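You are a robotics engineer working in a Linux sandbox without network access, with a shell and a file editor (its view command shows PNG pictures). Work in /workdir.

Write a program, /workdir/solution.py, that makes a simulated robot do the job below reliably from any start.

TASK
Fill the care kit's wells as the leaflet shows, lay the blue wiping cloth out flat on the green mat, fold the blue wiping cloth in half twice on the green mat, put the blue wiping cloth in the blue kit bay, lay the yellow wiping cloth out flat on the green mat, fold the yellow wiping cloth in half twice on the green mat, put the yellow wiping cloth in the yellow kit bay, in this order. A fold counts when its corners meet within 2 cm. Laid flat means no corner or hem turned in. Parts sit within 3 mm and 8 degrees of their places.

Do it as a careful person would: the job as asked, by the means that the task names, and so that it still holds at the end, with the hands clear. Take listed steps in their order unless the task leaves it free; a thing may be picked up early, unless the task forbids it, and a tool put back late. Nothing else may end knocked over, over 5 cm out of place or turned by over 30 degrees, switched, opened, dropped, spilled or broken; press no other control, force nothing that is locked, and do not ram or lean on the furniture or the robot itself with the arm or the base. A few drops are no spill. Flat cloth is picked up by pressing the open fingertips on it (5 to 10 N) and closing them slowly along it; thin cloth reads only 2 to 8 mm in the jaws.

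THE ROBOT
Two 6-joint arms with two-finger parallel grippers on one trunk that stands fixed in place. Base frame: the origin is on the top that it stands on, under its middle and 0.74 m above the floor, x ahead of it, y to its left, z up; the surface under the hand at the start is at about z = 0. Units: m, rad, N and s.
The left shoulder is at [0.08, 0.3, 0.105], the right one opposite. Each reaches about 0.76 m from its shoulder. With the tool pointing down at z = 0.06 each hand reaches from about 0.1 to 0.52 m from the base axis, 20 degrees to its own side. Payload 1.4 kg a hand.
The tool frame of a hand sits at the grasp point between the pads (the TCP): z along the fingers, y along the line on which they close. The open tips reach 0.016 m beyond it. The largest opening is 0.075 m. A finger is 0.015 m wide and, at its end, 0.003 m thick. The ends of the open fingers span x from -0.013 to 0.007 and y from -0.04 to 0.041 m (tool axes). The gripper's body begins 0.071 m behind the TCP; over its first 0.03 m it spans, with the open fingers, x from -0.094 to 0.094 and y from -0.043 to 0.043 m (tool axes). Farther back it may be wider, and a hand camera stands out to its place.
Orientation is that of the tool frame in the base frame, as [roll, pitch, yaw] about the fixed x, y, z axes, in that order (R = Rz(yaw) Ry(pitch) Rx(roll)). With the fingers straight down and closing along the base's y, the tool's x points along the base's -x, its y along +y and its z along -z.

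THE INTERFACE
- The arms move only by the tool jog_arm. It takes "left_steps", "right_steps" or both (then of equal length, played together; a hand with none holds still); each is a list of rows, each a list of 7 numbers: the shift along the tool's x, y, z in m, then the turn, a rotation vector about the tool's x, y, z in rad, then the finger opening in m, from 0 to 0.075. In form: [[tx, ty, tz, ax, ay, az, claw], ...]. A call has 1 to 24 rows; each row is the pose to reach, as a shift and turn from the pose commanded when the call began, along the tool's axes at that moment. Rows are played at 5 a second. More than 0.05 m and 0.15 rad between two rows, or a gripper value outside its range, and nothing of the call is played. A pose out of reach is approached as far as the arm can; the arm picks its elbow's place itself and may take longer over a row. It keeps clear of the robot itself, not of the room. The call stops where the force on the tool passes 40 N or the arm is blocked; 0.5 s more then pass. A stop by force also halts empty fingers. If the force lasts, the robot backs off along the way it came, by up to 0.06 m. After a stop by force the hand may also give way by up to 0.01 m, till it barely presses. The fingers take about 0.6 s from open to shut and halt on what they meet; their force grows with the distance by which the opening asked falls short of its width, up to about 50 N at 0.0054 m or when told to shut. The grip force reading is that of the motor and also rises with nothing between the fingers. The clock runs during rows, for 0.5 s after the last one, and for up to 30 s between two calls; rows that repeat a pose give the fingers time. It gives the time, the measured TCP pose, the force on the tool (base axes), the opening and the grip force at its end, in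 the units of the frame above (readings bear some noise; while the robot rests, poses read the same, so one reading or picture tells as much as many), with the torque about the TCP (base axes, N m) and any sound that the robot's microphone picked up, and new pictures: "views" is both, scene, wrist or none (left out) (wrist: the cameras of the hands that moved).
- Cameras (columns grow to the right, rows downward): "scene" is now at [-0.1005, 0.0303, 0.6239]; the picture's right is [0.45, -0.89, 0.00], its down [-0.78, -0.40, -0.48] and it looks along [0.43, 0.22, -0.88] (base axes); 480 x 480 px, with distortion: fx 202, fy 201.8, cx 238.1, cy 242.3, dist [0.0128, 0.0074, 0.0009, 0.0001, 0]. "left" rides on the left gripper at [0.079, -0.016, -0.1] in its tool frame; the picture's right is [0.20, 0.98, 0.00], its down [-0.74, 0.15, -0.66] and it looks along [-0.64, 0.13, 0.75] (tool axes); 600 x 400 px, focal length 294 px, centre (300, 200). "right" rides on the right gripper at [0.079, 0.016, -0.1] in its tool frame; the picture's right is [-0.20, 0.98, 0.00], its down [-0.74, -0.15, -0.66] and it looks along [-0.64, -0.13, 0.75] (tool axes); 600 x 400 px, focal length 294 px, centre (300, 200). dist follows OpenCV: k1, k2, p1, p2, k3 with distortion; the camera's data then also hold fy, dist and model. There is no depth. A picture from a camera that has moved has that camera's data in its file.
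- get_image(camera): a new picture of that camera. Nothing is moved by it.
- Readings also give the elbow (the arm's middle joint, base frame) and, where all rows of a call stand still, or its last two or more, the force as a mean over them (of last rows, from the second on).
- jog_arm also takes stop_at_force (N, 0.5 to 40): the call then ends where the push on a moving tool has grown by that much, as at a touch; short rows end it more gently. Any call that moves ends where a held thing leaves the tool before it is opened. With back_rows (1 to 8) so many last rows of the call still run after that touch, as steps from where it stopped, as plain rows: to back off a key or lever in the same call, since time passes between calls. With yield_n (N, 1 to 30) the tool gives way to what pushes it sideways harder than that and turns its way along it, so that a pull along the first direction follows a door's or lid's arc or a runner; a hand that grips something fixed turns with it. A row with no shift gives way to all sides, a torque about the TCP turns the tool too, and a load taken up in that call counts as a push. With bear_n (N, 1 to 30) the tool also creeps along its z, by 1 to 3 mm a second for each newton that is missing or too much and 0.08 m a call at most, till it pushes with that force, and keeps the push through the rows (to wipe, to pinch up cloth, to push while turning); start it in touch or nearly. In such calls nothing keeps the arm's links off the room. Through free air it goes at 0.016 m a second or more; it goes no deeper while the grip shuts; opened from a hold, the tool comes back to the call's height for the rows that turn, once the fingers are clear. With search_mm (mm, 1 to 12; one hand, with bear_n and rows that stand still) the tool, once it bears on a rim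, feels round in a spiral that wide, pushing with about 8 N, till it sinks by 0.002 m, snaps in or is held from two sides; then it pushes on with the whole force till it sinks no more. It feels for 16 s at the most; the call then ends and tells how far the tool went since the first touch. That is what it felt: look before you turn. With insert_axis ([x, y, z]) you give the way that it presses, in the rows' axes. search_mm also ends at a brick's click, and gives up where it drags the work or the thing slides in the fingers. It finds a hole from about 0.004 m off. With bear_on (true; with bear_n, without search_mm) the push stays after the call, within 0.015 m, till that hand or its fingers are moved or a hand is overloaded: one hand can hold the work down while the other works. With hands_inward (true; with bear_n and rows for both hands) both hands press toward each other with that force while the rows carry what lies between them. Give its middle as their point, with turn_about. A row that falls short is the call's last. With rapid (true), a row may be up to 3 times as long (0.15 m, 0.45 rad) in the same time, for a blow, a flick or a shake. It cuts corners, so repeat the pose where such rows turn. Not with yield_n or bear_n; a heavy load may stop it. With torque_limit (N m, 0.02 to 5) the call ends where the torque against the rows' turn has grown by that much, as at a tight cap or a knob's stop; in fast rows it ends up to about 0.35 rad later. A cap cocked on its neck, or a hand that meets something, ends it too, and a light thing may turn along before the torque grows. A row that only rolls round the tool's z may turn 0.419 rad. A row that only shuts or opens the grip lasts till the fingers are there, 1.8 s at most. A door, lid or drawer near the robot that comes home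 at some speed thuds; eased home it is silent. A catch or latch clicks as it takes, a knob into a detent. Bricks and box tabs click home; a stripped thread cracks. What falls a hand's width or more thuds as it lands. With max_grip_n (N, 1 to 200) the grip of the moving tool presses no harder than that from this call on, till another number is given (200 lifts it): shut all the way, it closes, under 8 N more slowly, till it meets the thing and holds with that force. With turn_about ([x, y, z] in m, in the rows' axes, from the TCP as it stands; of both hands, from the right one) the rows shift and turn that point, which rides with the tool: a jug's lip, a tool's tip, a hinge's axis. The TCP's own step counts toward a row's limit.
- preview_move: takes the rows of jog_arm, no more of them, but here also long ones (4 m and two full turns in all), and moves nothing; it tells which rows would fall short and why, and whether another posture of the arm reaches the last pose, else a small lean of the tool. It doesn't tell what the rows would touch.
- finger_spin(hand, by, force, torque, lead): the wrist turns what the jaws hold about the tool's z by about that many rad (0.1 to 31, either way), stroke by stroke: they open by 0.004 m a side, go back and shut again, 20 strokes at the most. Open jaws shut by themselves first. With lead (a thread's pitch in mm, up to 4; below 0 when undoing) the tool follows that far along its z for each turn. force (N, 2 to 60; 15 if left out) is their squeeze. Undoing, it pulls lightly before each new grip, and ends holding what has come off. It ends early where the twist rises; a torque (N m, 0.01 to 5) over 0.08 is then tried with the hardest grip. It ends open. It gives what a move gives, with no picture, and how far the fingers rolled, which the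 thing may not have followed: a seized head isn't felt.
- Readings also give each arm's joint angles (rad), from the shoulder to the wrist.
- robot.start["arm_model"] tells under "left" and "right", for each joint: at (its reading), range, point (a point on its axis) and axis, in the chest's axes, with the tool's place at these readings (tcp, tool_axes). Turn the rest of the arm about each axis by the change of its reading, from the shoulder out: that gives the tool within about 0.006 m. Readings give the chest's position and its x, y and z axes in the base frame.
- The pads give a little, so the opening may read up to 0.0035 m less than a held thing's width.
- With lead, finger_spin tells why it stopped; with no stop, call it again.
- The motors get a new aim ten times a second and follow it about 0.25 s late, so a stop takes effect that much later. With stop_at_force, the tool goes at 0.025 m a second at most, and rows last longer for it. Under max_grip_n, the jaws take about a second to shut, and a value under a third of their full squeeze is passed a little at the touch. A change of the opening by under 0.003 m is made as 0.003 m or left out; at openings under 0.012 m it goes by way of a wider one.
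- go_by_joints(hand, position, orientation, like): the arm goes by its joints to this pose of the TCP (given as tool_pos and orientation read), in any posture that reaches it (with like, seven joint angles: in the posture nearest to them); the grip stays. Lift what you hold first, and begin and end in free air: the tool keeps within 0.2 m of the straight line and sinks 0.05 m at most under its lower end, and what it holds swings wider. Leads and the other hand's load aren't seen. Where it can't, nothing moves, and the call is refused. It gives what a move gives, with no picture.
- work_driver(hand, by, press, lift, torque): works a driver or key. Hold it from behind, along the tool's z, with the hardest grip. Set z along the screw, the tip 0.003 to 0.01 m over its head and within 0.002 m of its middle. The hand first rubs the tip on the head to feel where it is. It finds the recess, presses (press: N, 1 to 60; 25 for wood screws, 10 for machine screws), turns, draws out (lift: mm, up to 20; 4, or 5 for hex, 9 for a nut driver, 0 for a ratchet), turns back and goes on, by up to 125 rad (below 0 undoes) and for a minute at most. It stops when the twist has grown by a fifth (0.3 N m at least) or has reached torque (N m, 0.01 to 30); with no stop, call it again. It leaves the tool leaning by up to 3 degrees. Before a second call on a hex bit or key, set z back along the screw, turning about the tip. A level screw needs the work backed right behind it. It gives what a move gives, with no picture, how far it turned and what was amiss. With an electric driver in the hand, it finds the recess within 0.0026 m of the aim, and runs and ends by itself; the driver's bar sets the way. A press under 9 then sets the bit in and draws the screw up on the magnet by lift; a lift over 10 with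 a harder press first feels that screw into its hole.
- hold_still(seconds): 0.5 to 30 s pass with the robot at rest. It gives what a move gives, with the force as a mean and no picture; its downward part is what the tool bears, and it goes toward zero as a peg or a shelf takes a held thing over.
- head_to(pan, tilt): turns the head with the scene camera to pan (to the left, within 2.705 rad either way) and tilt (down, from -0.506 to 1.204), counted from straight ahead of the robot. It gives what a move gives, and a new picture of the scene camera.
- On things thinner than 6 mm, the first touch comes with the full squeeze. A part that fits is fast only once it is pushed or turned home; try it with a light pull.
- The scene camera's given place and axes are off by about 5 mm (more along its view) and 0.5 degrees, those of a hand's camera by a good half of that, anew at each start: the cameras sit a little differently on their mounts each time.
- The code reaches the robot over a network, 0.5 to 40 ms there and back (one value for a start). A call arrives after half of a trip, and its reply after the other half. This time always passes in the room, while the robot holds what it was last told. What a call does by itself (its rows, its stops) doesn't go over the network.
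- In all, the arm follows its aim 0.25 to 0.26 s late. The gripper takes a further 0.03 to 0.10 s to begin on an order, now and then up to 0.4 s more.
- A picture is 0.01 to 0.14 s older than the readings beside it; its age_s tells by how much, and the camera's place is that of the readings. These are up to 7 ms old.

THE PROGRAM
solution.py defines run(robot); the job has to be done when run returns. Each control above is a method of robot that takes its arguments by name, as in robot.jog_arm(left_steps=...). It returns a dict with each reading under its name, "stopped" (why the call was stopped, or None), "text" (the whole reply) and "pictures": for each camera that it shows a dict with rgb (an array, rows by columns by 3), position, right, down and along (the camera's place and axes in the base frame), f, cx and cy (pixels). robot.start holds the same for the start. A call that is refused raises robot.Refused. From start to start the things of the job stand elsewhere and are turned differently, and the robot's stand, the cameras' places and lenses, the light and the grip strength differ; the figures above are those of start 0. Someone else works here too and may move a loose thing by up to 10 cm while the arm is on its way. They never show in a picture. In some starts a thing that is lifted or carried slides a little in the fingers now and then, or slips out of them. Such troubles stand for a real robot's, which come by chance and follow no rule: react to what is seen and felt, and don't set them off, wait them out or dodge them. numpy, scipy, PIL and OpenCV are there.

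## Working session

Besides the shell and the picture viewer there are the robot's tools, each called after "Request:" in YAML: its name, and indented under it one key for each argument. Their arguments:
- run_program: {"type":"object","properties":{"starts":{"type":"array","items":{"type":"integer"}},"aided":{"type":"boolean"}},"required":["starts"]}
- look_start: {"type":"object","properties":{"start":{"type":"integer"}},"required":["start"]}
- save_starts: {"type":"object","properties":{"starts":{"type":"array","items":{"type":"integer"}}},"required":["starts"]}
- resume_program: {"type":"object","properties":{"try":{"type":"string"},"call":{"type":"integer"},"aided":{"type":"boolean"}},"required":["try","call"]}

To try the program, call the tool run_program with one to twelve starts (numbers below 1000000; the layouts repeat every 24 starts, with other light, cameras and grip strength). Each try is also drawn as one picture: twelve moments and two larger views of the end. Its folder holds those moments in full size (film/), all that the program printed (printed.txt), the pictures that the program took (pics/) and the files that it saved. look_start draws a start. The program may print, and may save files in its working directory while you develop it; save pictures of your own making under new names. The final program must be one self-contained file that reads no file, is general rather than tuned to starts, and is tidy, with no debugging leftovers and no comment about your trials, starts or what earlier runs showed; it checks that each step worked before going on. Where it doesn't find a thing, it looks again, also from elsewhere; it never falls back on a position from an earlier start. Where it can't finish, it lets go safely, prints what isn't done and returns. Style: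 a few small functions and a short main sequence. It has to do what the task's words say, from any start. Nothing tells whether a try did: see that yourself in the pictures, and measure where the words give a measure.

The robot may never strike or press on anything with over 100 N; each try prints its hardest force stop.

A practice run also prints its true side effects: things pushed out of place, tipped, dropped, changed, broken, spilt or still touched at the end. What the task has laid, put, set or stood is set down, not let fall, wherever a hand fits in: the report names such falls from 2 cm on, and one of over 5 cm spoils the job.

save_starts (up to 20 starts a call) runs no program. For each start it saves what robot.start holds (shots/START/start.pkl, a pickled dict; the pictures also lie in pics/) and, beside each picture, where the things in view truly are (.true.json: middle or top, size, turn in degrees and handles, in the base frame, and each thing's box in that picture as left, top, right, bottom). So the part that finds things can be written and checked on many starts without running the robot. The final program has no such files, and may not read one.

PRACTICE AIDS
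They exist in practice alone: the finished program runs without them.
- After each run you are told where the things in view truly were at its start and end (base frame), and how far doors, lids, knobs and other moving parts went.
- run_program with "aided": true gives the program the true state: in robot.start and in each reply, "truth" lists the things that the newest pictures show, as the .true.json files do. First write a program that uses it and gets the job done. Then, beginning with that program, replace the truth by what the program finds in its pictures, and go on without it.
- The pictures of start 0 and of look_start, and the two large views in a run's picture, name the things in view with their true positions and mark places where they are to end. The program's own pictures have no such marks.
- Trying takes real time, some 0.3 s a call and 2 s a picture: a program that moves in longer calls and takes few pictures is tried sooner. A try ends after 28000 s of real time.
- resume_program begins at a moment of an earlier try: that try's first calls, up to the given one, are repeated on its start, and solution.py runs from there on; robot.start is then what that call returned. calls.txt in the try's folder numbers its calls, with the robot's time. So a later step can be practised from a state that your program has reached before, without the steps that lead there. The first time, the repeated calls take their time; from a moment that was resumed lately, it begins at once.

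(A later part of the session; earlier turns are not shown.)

```bash
cd /workdir && cat src/cloth.py; cat src/main.py; cat dev/build.sh; cat dev/m_f1.py
```

```text
# ---------------------------------------------------------------- seeing the cloths

SIDE, CELL = 0.295, 0.002
Corner = namedtuple("Corner", "index point inward merit")


def tip_of(pose):
    return apply(pose, TIP)


def rest_pose(arm):
    swing = 0.55 * np.sign(arm.base[1])
    return hand_pose(arm.base + 0.3 * ahead(swing) + 0.2 * UP, swing, 0.4)


def overlook(rig, centre):
    """A hand's view from above. The pictures with open and with shut jaws make up for what the fingers hide."""
    arm, other = rig.arms if centre[1] > 0 else rig.arms[::-1]
    swings = np.sign(arm.axes[0, 2]) * heading(centre - arm.base) + np.linspace(-0.6, 0.6, 13)
    postures = np.array(list(itertools.product(swings, np.linspace(-0.6, 0.45, 8), np.linspace(0.7, 1.7, 6), [1.45],
                                               np.linspace(1.0, 2.15, 6), [-1.9, -1.5, -1.1, 1.1, 1.5, 1.9])))
    cameras = arm.true_pose(postures) @ arm.mount
    local = apply(np.linalg.inv(cameras), centre + 0.26 * ahead(np.pi / 4 + np.arange(4) * np.pi / 2))
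    crowding = (np.abs(local[..., :2] / local[..., 2:].clip(0.01) + [0, 0.14]) / [1.0, 0.53]).max((1, 2))
    cost = (3 * crowding.clip(0.97) + norm(cameras[:, :3, 3] - centre - 0.38 * UP)
            + 0.02 * np.abs(postures - arm.goal).max(1))
    rig.swing({arm: arm.true_pose(postures[cost.argmin()]), other: rest_pose(other)}, {arm: 0})
    shut = rig.snap(arm)
    rig.set_grip(arm, [OPEN])
    view = rig.look(arm)
    covered = [ndimage.binary_dilation(each.labels == HIDDEN, iterations=4) for each in (view, shut)]
    view.labels = np.select([~covered[0], ~covered[1]], [view.labels, shut.labels], HIDDEN)
    return view


def cloth_outline(rig, view, colour):
    """The outline of the largest patch of that colour outside the tray, counter-clockwise and evenly spaced."""
    grid = np.stack(np.meshgrid(np.arange(-0.1, 0.7, CELL), np.arange(-0.5, 0.8, CELL), [0.004]), -1)[:, :, 0]
    mask = (view.label_at(view.project(grid)) == colour) & (floor_height(rig, grid) <= MAT_TOP)
    mask = ndimage.binary_opening(ndimage.binary_closing(mask, iterations=2), np.ones((2, 2)))
    contours = cv2.findContours(mask.astype(np.uint8), cv2.RETR_EXTERNAL, cv2.CHAIN_APPROX_NONE)[0]
    contour = max(contours, key=cv2.contourArea, default=None)
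    if contour is None or cv2.contourArea(contour) * CELL ** 2 < 0.06 * SIDE ** 2:
        return None
    points = ndimage.gaussian_filter1d(grid[contour[::-1, 0, 1], contour[::-1, 0, 0]], 1, axis=0, mode="wrap")
    run = np.cumsum(norm(points - np.roll(points, 1, 0)))
    return np.transpose([np.interp(np.arange(0, run[-1], CELL), run, values, period=run[-1]) for values in points.T])


def area_of(outline):
    return cv2.contourArea(outline[:, :2].astype(np.float32))


def middle_of(outline):
    return (outline.min(0) + outline.max(0)) / 2


def sight_cloth(rig, colour, guess=None):
    """The cloth's outline from above. It is sought at `guess`, then by the head, then all over the table."""
    def guesses():
        if guess is not None:
            yield guess
        rig.swing({arm: rest_pose(arm) for arm in rig.arms})
        if (rough := cloth_outline(rig, rig.look(), colour)) is not None:
            yield middle_of(rough)
        yield from apply(rig.mat, [(0, 0, 0), (0, -0.3, 0), (-0.17, -0.3, 0), (0, -0.55, 0)])

    for centre in guesses():
        for _ in range(3):
            view = overlook(rig, centre)
            outline = cloth_outline(rig, view, colour)
            if outline is None:
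                break
            margin = view.project(outline + 0.008 * unit(outline - middle_of(outline)))
            if norm(middle_of(outline) - centre) < (0.03 if (view.label_at(margin) == HIDDEN).any() else 0.13):
                return outline
            centre = middle_of(outline)
    raise Trouble("it is not to be seen")


def corners_of(outline):
    """The outline's sharp points; they lie on the hem. Their merit is highest where they look like true corners."""
    def wedge(count):
        before, after = (unit(np.roll(outline, way * count, 0) - np.roll(outline, way * 2, 0)) for way in (1, -1))
        return (heading(before) - heading(after)) % (2 * np.pi), unit(before + after)

    (near, _), (angle, inward), (far, _) = wedge(6), wedge(12), wedge(24)
    sharpness = near + angle
    peaks = (sharpness == ndimage.minimum_filter1d(sharpness, 17, mode="wrap")) & (angle < 2.5)
    merit = 1 - (np.abs(near - 1.65) + np.abs(angle - 1.6) + 0.5 * np.abs(far - 1.57).clip(max=0.6)) / 1.5
    return [Corner(index, outline[index], inward[index], merit[index]) for index in np.flatnonzero(peaks)]


def rectangle_of(outline):
    """The corners of the four-sided shape whose sides follow the outline, and how far the outline strays from it."""
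    box = np.c_[cv2.boxPoints(cv2.minAreaRect(outline[:, :2].astype(np.float32))), outline[:4, 2]]
    for _ in range(2):
        sides = np.linspace(box, np.roll(box, -1, 0), 60, axis=1)
        side, spot = np.divmod(norm(outline[:, None] - sides.reshape(-1, 3)).argmin(1), 60)
        groups = [outline[(side == index) & (spot > 3) & (spot < 56), :2] for index in range(4)]
        if min(map(len, groups)) < 10:
            return box, np.inf
        lines = np.array([cv2.fitLine(group.astype(np.float32), cv2.DIST_L1, 0, 1e-4, 1e-3).ravel() for group in groups])
        lines = np.cross(np.c_[lines[:, :2], np.zeros(4)], np.c_[lines[:, 2:], np.ones(4)])
        crossings = np.cross(np.roll(lines, 1, 0), lines)
        box[:, :2] = crossings[:, :2] / crossings[:, 2:]
    apart = norm(outline[:, None] - np.linspace(box, np.roll(box, -1, 0), 100).reshape(-1, 3))
    return box, max(apart.min(0).max(), apart.min(1).max())


# ---------------------------------------------------------------- handling the cloths

CORNER_DEPTH, EDGE_DEPTH, PINCH_GAP, PINCH_FORCE, BRUSH_SLOPE, CANT = 0.026, 0.046, 0.007, 7, 0.036, 0.7
# A cloth is laid out a little askew on the mat, which brings its far right corner nearer to the right arm.
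LAID_OUT = level(0.002, -0.003, -0.1)
SQUARE = SIDE / 2 * np.array([(-1, 1, 0), (-1, -1, 0), (1, -1, 0), (1, 1, 0)])
POLE = np.array([-0.03, 0, 0])
Pinch = namedtuple("Pinch", "pose point inward depth step cost")


def pinches_at(rig, arm, point, inward, depth=CORNER_DEPTH, step=0.0):
    """The ways, one for each side that the camera can be on, to pinch the cloth's edge at this point.

    The inner fingertip is `depth` inside the edge, and `step` higher than the outer one."""
    tip = point + inward * (depth - PINCH_GAP) / 2
    tip[2] = floor_height(rig, tip)
    turns, tilts = np.radians(np.mgrid[-40:41:5, -20:35:3].reshape(2, -1))
    stowed = {part: well_pose(rig, part) for part in PARTS}
    ways = []
    for side in (-1, 1):
        poses = hand_pose(tip, heading(inward) + side * np.pi / 2 + turns, tilts, side * step / (depth + PINCH_GAP))
        points = apply(poses, hand_points(OPEN))
        fits = (np.minimum(arm.room(poses), arm.room(raised(poses, 0.02))) > 0.06) & (
            norm((points - POLE)[..., :2]).min(1) > 0.1) & (norm((points - arm.base)[..., :2]).min(1) > 0.065) & (
            clearance(poses, hand_points(OPEN), stowed) > 0.01)
        cost = np.where(fits, 2 * turns ** 2 + 0.7 * tilts ** 2, np.inf)
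        if fits.any():
            pose = poses[cost.argmin()]
            ways.append(Pinch(pose, point, ahead(heading(inward) + turns[cost.argmin()]), depth, step, cost.min()))
    return ways


def arms_apart(rig, left, right):
    """The least distance between the two hands and forearms at these poses."""
    clouds = []
    for arm, pose in zip(rig.arms, (left, right)):
        links = arm.chain(arm.solve(pose))
        knots = np.array([*(apply(links[joint], arm.points[joint]) for joint in (2, 3)), apply(pose, (-0.044, 0, -0.09))])
        bones = np.linspace(knots[:-1], knots[1:], 8).reshape(-1, 1, 3) + 0.04 * np.vstack([np.eye(3), -np.eye(3)])
        clouds.append(np.vstack([apply(pose, hand_points(OPEN)[::5]), bones.reshape(-1, 3)]))
    return norm(clouds[0][:, None] - clouds[1]).min()


def glide(rig, ways, **options):
    """Like `move`, with the fingers leaning outward wherever the reach demands it."""
    rig.move({arm: arm.leaned(np.array(poses), 0.055) for arm, poses in ways.items()}, room=0.03, **options)


def come_down(rig, poses, widths):
    rig.swing({arm: arm.leaned(raised(pose, 0.08)) for arm, pose in poses.items()}, widths)
    glide(rig, {arm: [raised(pose, 0.015), pose] for arm, pose in poses.items()}, speed=0.09)


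def ease_off(rig, arms, height):
    """Lifts pressing fingertips straight up from where friction has kept them, so that nothing is dragged."""
    paths = {}
    for arm in arms:
        shifts = (tip_of(arm.pose) - tip_of(arm.aim)) * [1, 1, 0] + np.outer(np.linspace(0, height, 4), UP)
        paths[arm] = np.vstack([arm.command, arm.solve(arm.leaned(frame(shifts) @ arm.aim))])
    rig.follow(paths, 0.1)


def holds_cloth(arm):
    return arm.grip == 0 and arm.width > 0.0006


def check_held(arms):
    for arm in arms:
        if not holds_cloth(arm):
            raise Trouble(f"the {arm.side} hand holds no cloth")


def nip(rig, pinches):
    """Presses the open fingertips down astride the edge, shuts them slowly and lifts them a little."""
    come_down(rig, {arm: way.pose for arm, way in pinches.items()},
              {arm: way.depth + PINCH_GAP for arm, way in pinches.items()})
    for _ in range(4):
        with contextlib.suppress(Trouble):  # The robot stops if the rising cloth touches the pads and leaves them again.
            rig.press(pinches, PINCH_FORCE)
            widths = np.r_[np.arange(max(arm.width for arm in pinches), 0.0119, -0.004), 0, 0]
            # Layers slide on each other, so on more than one the hand follows the outer finger inward.
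            shifts = {arm: np.outer(bool(way.step) * (way.depth + 3 * PINCH_GAP - widths) / 2, way.inward)
                      for arm, way in pinches.items()}
            rig.play({arm: arm.solve(frame(shifts[arm]) @ way.pose) for arm, way in pinches.items()},
                     dict.fromkeys(pinches, widths), True)
            break
    for _ in range(2):
        with contextlib.suppress(Trouble):
            ease_off(rig, pinches, 0.012)
            break


def pinch(rig, pinches):
    """Takes the cloth's edge. A hand that comes up empty tries again, turned aside and a little deeper."""
    nip(rig, pinches)
    for arm, way in pinches.items():
        for turn, deeper in ((-0.55, 0.004), (0.55, 0.006)):
            if not holds_cloth(arm):
                inward = ahead(heading(way.inward) + turn)
                ways = pinches_at(rig, arm, way.point + 0.012 * (way.inward - inward), inward, way.depth + deeper, way.step)
                glide(rig, {arm: [raised(arm.aim, 0.04)]})
                nip(rig, {arm: max(ways or [way], key=lambda each: each.pose[:, 0] @ way.pose[:, 0])})
    check_held(pinches)


def release(rig, arms):
    """Opens the jaws and draws them off the cloth along the fingers."""
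    glide(rig, {arm: [arm.aim] for arm in arms}, grips=dict.fromkeys(arms, 0.014), rest=1)
    glide(rig, {arm: [arm.aim @ frame(-0.014 * UP)] for arm in arms}, speed=0.06)
    glide(rig, {arm: [arm.aim @ frame(-0.03 * UP), raised(arm.aim @ frame(-0.04 * UP), 0.04)] for arm in arms},
          grips=dict.fromkeys(arms, 0.04), speed=0.1)


def smooth(rig, point, inward, start=0.042, stroke=0.06):
    """Pins the cloth with one finger, `start` inside its edge, while the other one brushes out over that edge."""
    arm = rig.left
    way = min(pinches_at(rig, arm, point + inward * (start - stroke + PINCH_GAP), inward, stroke - PINCH_GAP),
              key=lambda each: each.cost)
    middle = tip_of(way.pose)
    pose = frame(middle + way.inward * stroke / 2, np.cross(UP, way.inward) * BRUSH_SLOPE) @ frame(-middle) @ way.pose
    come_down(rig, {arm: pose}, {arm: 0})
    rig.press([arm], 4)
    widths = np.linspace(0, stroke, 11)[1:]
    rig.play({arm: arm.solve(frame(np.outer(widths / 2, BRUSH_SLOPE * UP - way.inward)) @ pose)}, {arm: widths}, True)
    ease_off(rig, [arm], 0.06)


def drag(rig, point, shift):
    """Slides the top layer along under the shut fingertips."""
    arm = rig.left
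    pose = arm.leaned(hand_pose(np.r_[point[:2], MAT_TOP], heading(point - arm.base), 0), 0.1)
    come_down(rig, {arm: pose}, {arm: 0})
    rig.press([arm], 2)
    goal = tip_of(arm.pose) + shift
    for _ in range(2):
        glide(rig, {arm: [frame((goal - tip_of(arm.pose)) * [1, 1, 0]) @ arm.aim]}, speed=0.03, trimmed=True)
    ease_off(rig, [arm], 0.06)


def choose_pair(rig, outline, luck):
    """Pinches for both hands, best at the two ends of a hem; None if there are none."""
    corners = corners_of(outline)
    ways = [[(corner, way) for corner in corners for way in pinches_at(rig, arm, corner.point, corner.inward)]
            for arm in rig.arms]
    whims = {corner.index: luck.normal(0, 0.15) for corner in corners}
    pairs = []
    for (first, left), (second, right) in itertools.product(*ways):
        line = first.point - second.point
        around = CELL * abs(wrap(first.index - second.index, len(outline)))
        hem = abs(norm(line) - SIDE) < 0.035 and around < 1.15 * norm(line)
        diagonal = norm(line) > SIDE + 0.035 and min(first.merit, second.merit) > 0.5
        facing = sum(way.pose[:3, 0] @ line > 0 for way in (left, right))
        merit = (first.merit + second.merit + 1.2 * hem - 1.5 * diagonal + 4 * min(norm(line), 0.26) - 0.2 * facing
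                 - left.cost - right.cost + 0.3 * unit(line)[1] + whims[first.index] + whims[second.index])
        if norm(line) > 0.15 and unit(line)[1] > -0.3 + 0.6 * (line[0] > 0):
            pairs.append((merit, left, right))
    for _, left, right in sorted(pairs, key=lambda pair: -pair[0]):
        hovers = (arm.leaned(raised(way.pose, 0.12)) for arm, way in zip(rig.arms, (left, right)))
        if min(arms_apart(rig, left.pose, right.pose), arms_apart(rig, *hovers)) > 0.06:
            return dict(zip(rig.arms, (left, right)))
    return None


def lay_by_two(rig, pinches):
    """Lifts the cloth by two points, draws it taut between them and trails it back over the mat."""
    pinch(rig, pinches)
    line = tip_of(rig.left.aim) - tip_of(rig.right.aim)
    yaws = np.radians([pair[int(arm.aim[:3, 0] @ line > 0)] for arm, pair in zip(rig.arms, ((48, -70), (135, -35)))])

    def hold(span, *places, **options):
        places, cants = np.hsplit(np.array(places), [3])
        glide(rig, {arm: rig.mat @ LAID_OUT @ hand_pose(places + (0, min(0, 0.15 - span / 2) + side * span / 2, 0),
                                                        yaw, 0, np.sign(yaw) * cants[:, 0])
                    for arm, side, yaw in zip(rig.arms, (1, -1), yaws)}, **options)
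        check_held(pinches)
        return norm(tip_of(rig.left.pose) - tip_of(rig.right.pose))

    glide(rig, {arm: [raised(arm.aim, 0.12)] for arm in rig.arms})
    for span in np.arange(max(norm(line) - 0.01, 0.2), 1.5 * SIDE, 0.012):
        taut = hold(span, (0.08, -0.03, 0.33, 0))
        if span - taut > 0.006:
            break
    hold(taut, (0.24, 0, 0.32, 0), rest=2)
    hold(taut - 0.003, (-0.05, 0, 0.04, 0.7 * CANT), (-0.131, 0, 0.01, CANT), speed=0.13)
    release(rig, rig.arms)


def lay_by_one(rig, outline, luck):
    """Lets the cloth hang from one point, so that its folds fall open, and trails it over the mat."""
    ways = [(corner.merit - way.cost + luck.normal(0, 0.15), arm, way) for corner in corners_of(outline)
            for arm in rig.arms for way in pinches_at(rig, arm, corner.point, corner.inward)]
    if not ways:
        raise Trouble("no edge of it is within reach")
    _, arm, way = max(ways, key=lambda each: each[0])
    pinch(rig, {arm: way})
    places = np.array([(0.11, -0.4, 0.44), (0.11, -0.4, 0.37), (0.03, -0.04, 0.07), (0.02, 0, 0.006)])
    places[:, 1] += 0.13 if arm is rig.left else -0.06
    glide(rig, {arm: [raised(arm.aim, 0.15), *rig.mat @ hand_pose(places, 0.3, 0)]}, speed=0.2)
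    release(rig, [arm])


def set_down(rig):
    """Lowers whatever cloth the hands still hold on to the mat and lets go of it."""
    holding = list(filter(holds_cloth, rig.arms))
    if holding:
        middle = np.mean([tip_of(arm.aim) for arm in holding], 0)
        shift = (rig.mat[:3, 3] - middle - (0, 0.08, 0)) * [1, 1, 0] * (middle[2] > 0.12)
        for arm in set(rig.arms) - set(holding):
            rise(rig, arm)
            rig.swing({arm: rest_pose(arm)})
        glide(rig, {arm: [frame(shift) @ arm.aim, hand_pose((tip_of(arm.aim) + shift) * [1, 1, 0] + 0.015 * UP,
                                                            yaw_of(arm.aim))] for arm in holding})
        release(rig, holding)
    for arm in rig.arms:
        rise(rig, arm)


def sides_of(box):
    return norm(box - np.roll(box, -1, 0))


def box_of(rig, outline):
    """The corners of the outline's rectangle, as near left, near right, far right, far left."""
    box = rectangle_of(outline)[0]
    return box[np.argsort((heading(box - box.mean(0)) - heading(rig.mat[:, 1])) % (2 * np.pi))]


def smooth_out(rig, colour, outline):
    """Smooths the blunt corners of a cloth that lies open in its place. Gives its outline and whether it is flat."""
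    for rounds in range(3):
        box, stray = box_of(rig, outline), rectangle_of(outline)[1]
        if stray > 0.03 or norm(box - apply(rig.mat @ LAID_OUT, SQUARE)).max() > 0.025:
            break
        if stray < 0.01 and sides_of(box).min() > SIDE - 0.012:
            return outline, True
        blunt = box[norm(box[:, None] - outline).min(1) > 0.009]
        if rounds == 2 or not len(blunt):
            break
        for corner in blunt:
            smooth(rig, corner, unit(box.mean(0) - corner))
        outline = sight_cloth(rig, colour, box.mean(0))
    return outline, False


def spread(rig, colour, luck, guess=None):
    """Lays the cloth out again and again until it lies flat on the mat; gives its outline."""
    last = 0
    for _ in range(14):
        outline, flat = smooth_out(rig, colour, sight_cloth(rig, colour, guess))
        if flat:
            return outline
        pair = area_of(outline) > min(last + 0.05 * SIDE ** 2, 0.6 * SIDE ** 2) and choose_pair(rig, outline, luck)
        try:
            lay_by_two(rig, pair) if pair else lay_by_one(rig, outline, luck)
            guess, last = rig.mat[:3, 3], area_of(outline) if pair else 0
        except Trouble as trouble:
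            print(trouble)
            set_down(rig)
            guess = middle_of(outline)
    raise Trouble("it would not lie flat")


def yaw_of(pose):
    return heading(pose[:, 1]) - np.pi / 2


def arch(first, last, profile, yaw, turn, cant):
    """Hand poses between two points, from a profile of shares of the way and heights. The hand turns on the way."""
    shares, heights = np.transpose(profile)
    return hand_pose(first + np.outer(shares, last - first) + np.outer(heights, UP), yaw + turn * shares, 0, cant * shares)


def mirrored(point, first, last):
    """Where the point goes in a fold that brings `first` on to `last`."""
    across = unit(last - first)
    return point + across * ((first + last - 2 * point) @ across)


def corner_tip(outline, corner, inward):
    depths = (outline - corner) @ inward
    return outline[depths < depths.min() + 0.003].mean(0) - inward * (depths.min() + 0.003) / 2


def fold_across(rig, outline, taken=(3, 2)):
    """Brings the far corners on to the near ones, a hand on each."""
    box = box_of(rig, outline)
    inward = unit(box.mean(0) - box)
    pinches = {arm: min(pinches_at(rig, arm, corner_tip(outline, box[index], inward[index]), inward[index]),
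                        key=lambda way: way.pose[1, 0]) for index, arm in zip(taken, rig.arms)}
    pinch(rig, pinches)
    way = 1 if taken[0] else -1

    def carry(inset, *profile, **options):
        ends, yaws = box + np.sqrt(2) * inset * inward, {arm: yaw_of(each.pose) for arm, each in pinches.items()}
        glide(rig, {arm: arch(ends[index], ends[3 - index], profile, yaws[arm],
                              wrap(heading(inward[3 - index]) + way * np.pi / 2 - 0.2 * (index == 0) - yaws[arm]), way * CANT)
                    for arm, index in zip(rig.arms, taken)}, **options)
        check_held(rig.arms)

    carry(0.008, (0.05, 0.025), (0.3, 0.08), (0.5, 0.09), speed=0.1, rest=1)
    inset = (SIDE - norm(tip_of(rig.left.pose) - tip_of(rig.right.pose))) / 2 + 0.002
    print('inset', inset)
    carry(inset, (0.6, 0.065), (0.85, 0.022), (1, 0.008), speed=0.06, rest=4)
    release(rig, rig.arms)


def fold_along(rig, outline, share=0.5, height=0.06, depth=0.032, step=0.0035):
    """Brings the left edge on to the right one, held at its middle."""
    arm, box = rig.left, box_of(rig, outline)
    first, last = box[[0, 1]] + share * (box[[3, 2]] - box[[0, 1]])
    way = min(pinches_at(rig, arm, first, unit(last - first), depth, step), key=lambda each: each.pose[0, 0])
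    pinch(rig, {arm: way})
    held = first + (depth - 0.008) * way.inward
    profile = (0.05, 0.025), (0.25, 0.87 * height), (0.5, height), (0.7, 0.8 * height), (0.87, 0.028), (1, 0.012)
    glide(rig, {arm: arch(held, mirrored(held, first, last), profile, yaw_of(way.pose), 0, -CANT)}, speed=0.08, rest=3)
    release(rig, [arm])


def put_in_bay(rig, colour, outline, depth=0.034, step=0.005):
    """Takes the folded cloth by the middle of its last fold and draws it over the tray's rim into its bay."""
    box = box_of(rig, outline)
    arm, spine, hems = rig.left, box[[0, 3]].mean(0), box[[1, 2]].mean(0)
    pinch(rig, {arm: min(pinches_at(rig, arm, spine, unit(hems - spine), depth, step), key=lambda each: each.pose[0, 0])})
    bay = rig.tray @ level(BAY_X[colour], 0, 0, TRAY_FLOOR)
    last = norm(hems - spine) / 2 - depth + 0.012
    glide(rig, {arm: bay @ hand_pose([(0, -0.2, 0.035), (0, -0.12, 0.06), (0, last - 0.04, 0.04), (0, last, 0.012)],
                                     0, 0, [0, 0, 0.3, 0.3])}, speed=0.08, rest=2)
    release(rig, [arm])


def run(robot):
    rig = Rig(robot)
    find_mat_and_tray(rig)
    fill_wells(rig)
    rise(rig, rig.left)
    rig.look_from(rig.left, apply(rig.tray, (0, 0.02, 0.33)), apply(rig.tray, (0, WELL_ROW, 0)))
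#!/bin/bash
# build.sh [main file] : dev build with logging
cd /workdir; cat src/core.py src/parts.py $(ls src/cloth.py 2>/dev/null) ${1:-src/main.py} dev/log.py dev/log_parts.py $(ls dev/log_cloth.py 2>/dev/null) > solution.py; python3 -c "import solution"


def run(robot):
    k = int(os.getcwd().split('start')[-1]); rig = Rig(robot) if not os.environ.get('DRY') else resumed(robot, '010_start1', 163)
    if not os.environ.get('DRY'): find_mat_and_tray(rig); fill_wells(rig)
    _spy('release', True); _spy('nip')
    rise(rig, rig.left); luck = np.random.default_rng(k)
    for colour in (BLUE, YELLOW):
        print('CLOTH', colour)
        try:
            o = spread(rig, colour, luck) if not os.environ.get('DRY') else sight_cloth(rig, colour); far = k % 3 != 0
            print('FOLD1', far); fold_across(rig, o, (3, 2) if far else (0, 1))
            o = sight_cloth(rig, colour, apply(rig.mat, (-.07 if far else .07, 0, 0)))
            share = .5 + (.12 if far else -.12) * (k % 2); print('FOLD2', share); fold_along(rig, o, share)
            o = sight_cloth(rig, colour, apply(rig.mat, (-.07 if far else .07, -.07, 0)))
            print('BAY'); put_in_bay(rig, colour, o)
            c = apply(rig.tray, (BAY_X[colour], 0, 0)); overlook(rig, c); _rep('END', c[:2])
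        except Trouble as t:
            print('TROUBLE', t); set_down(rig); break
```

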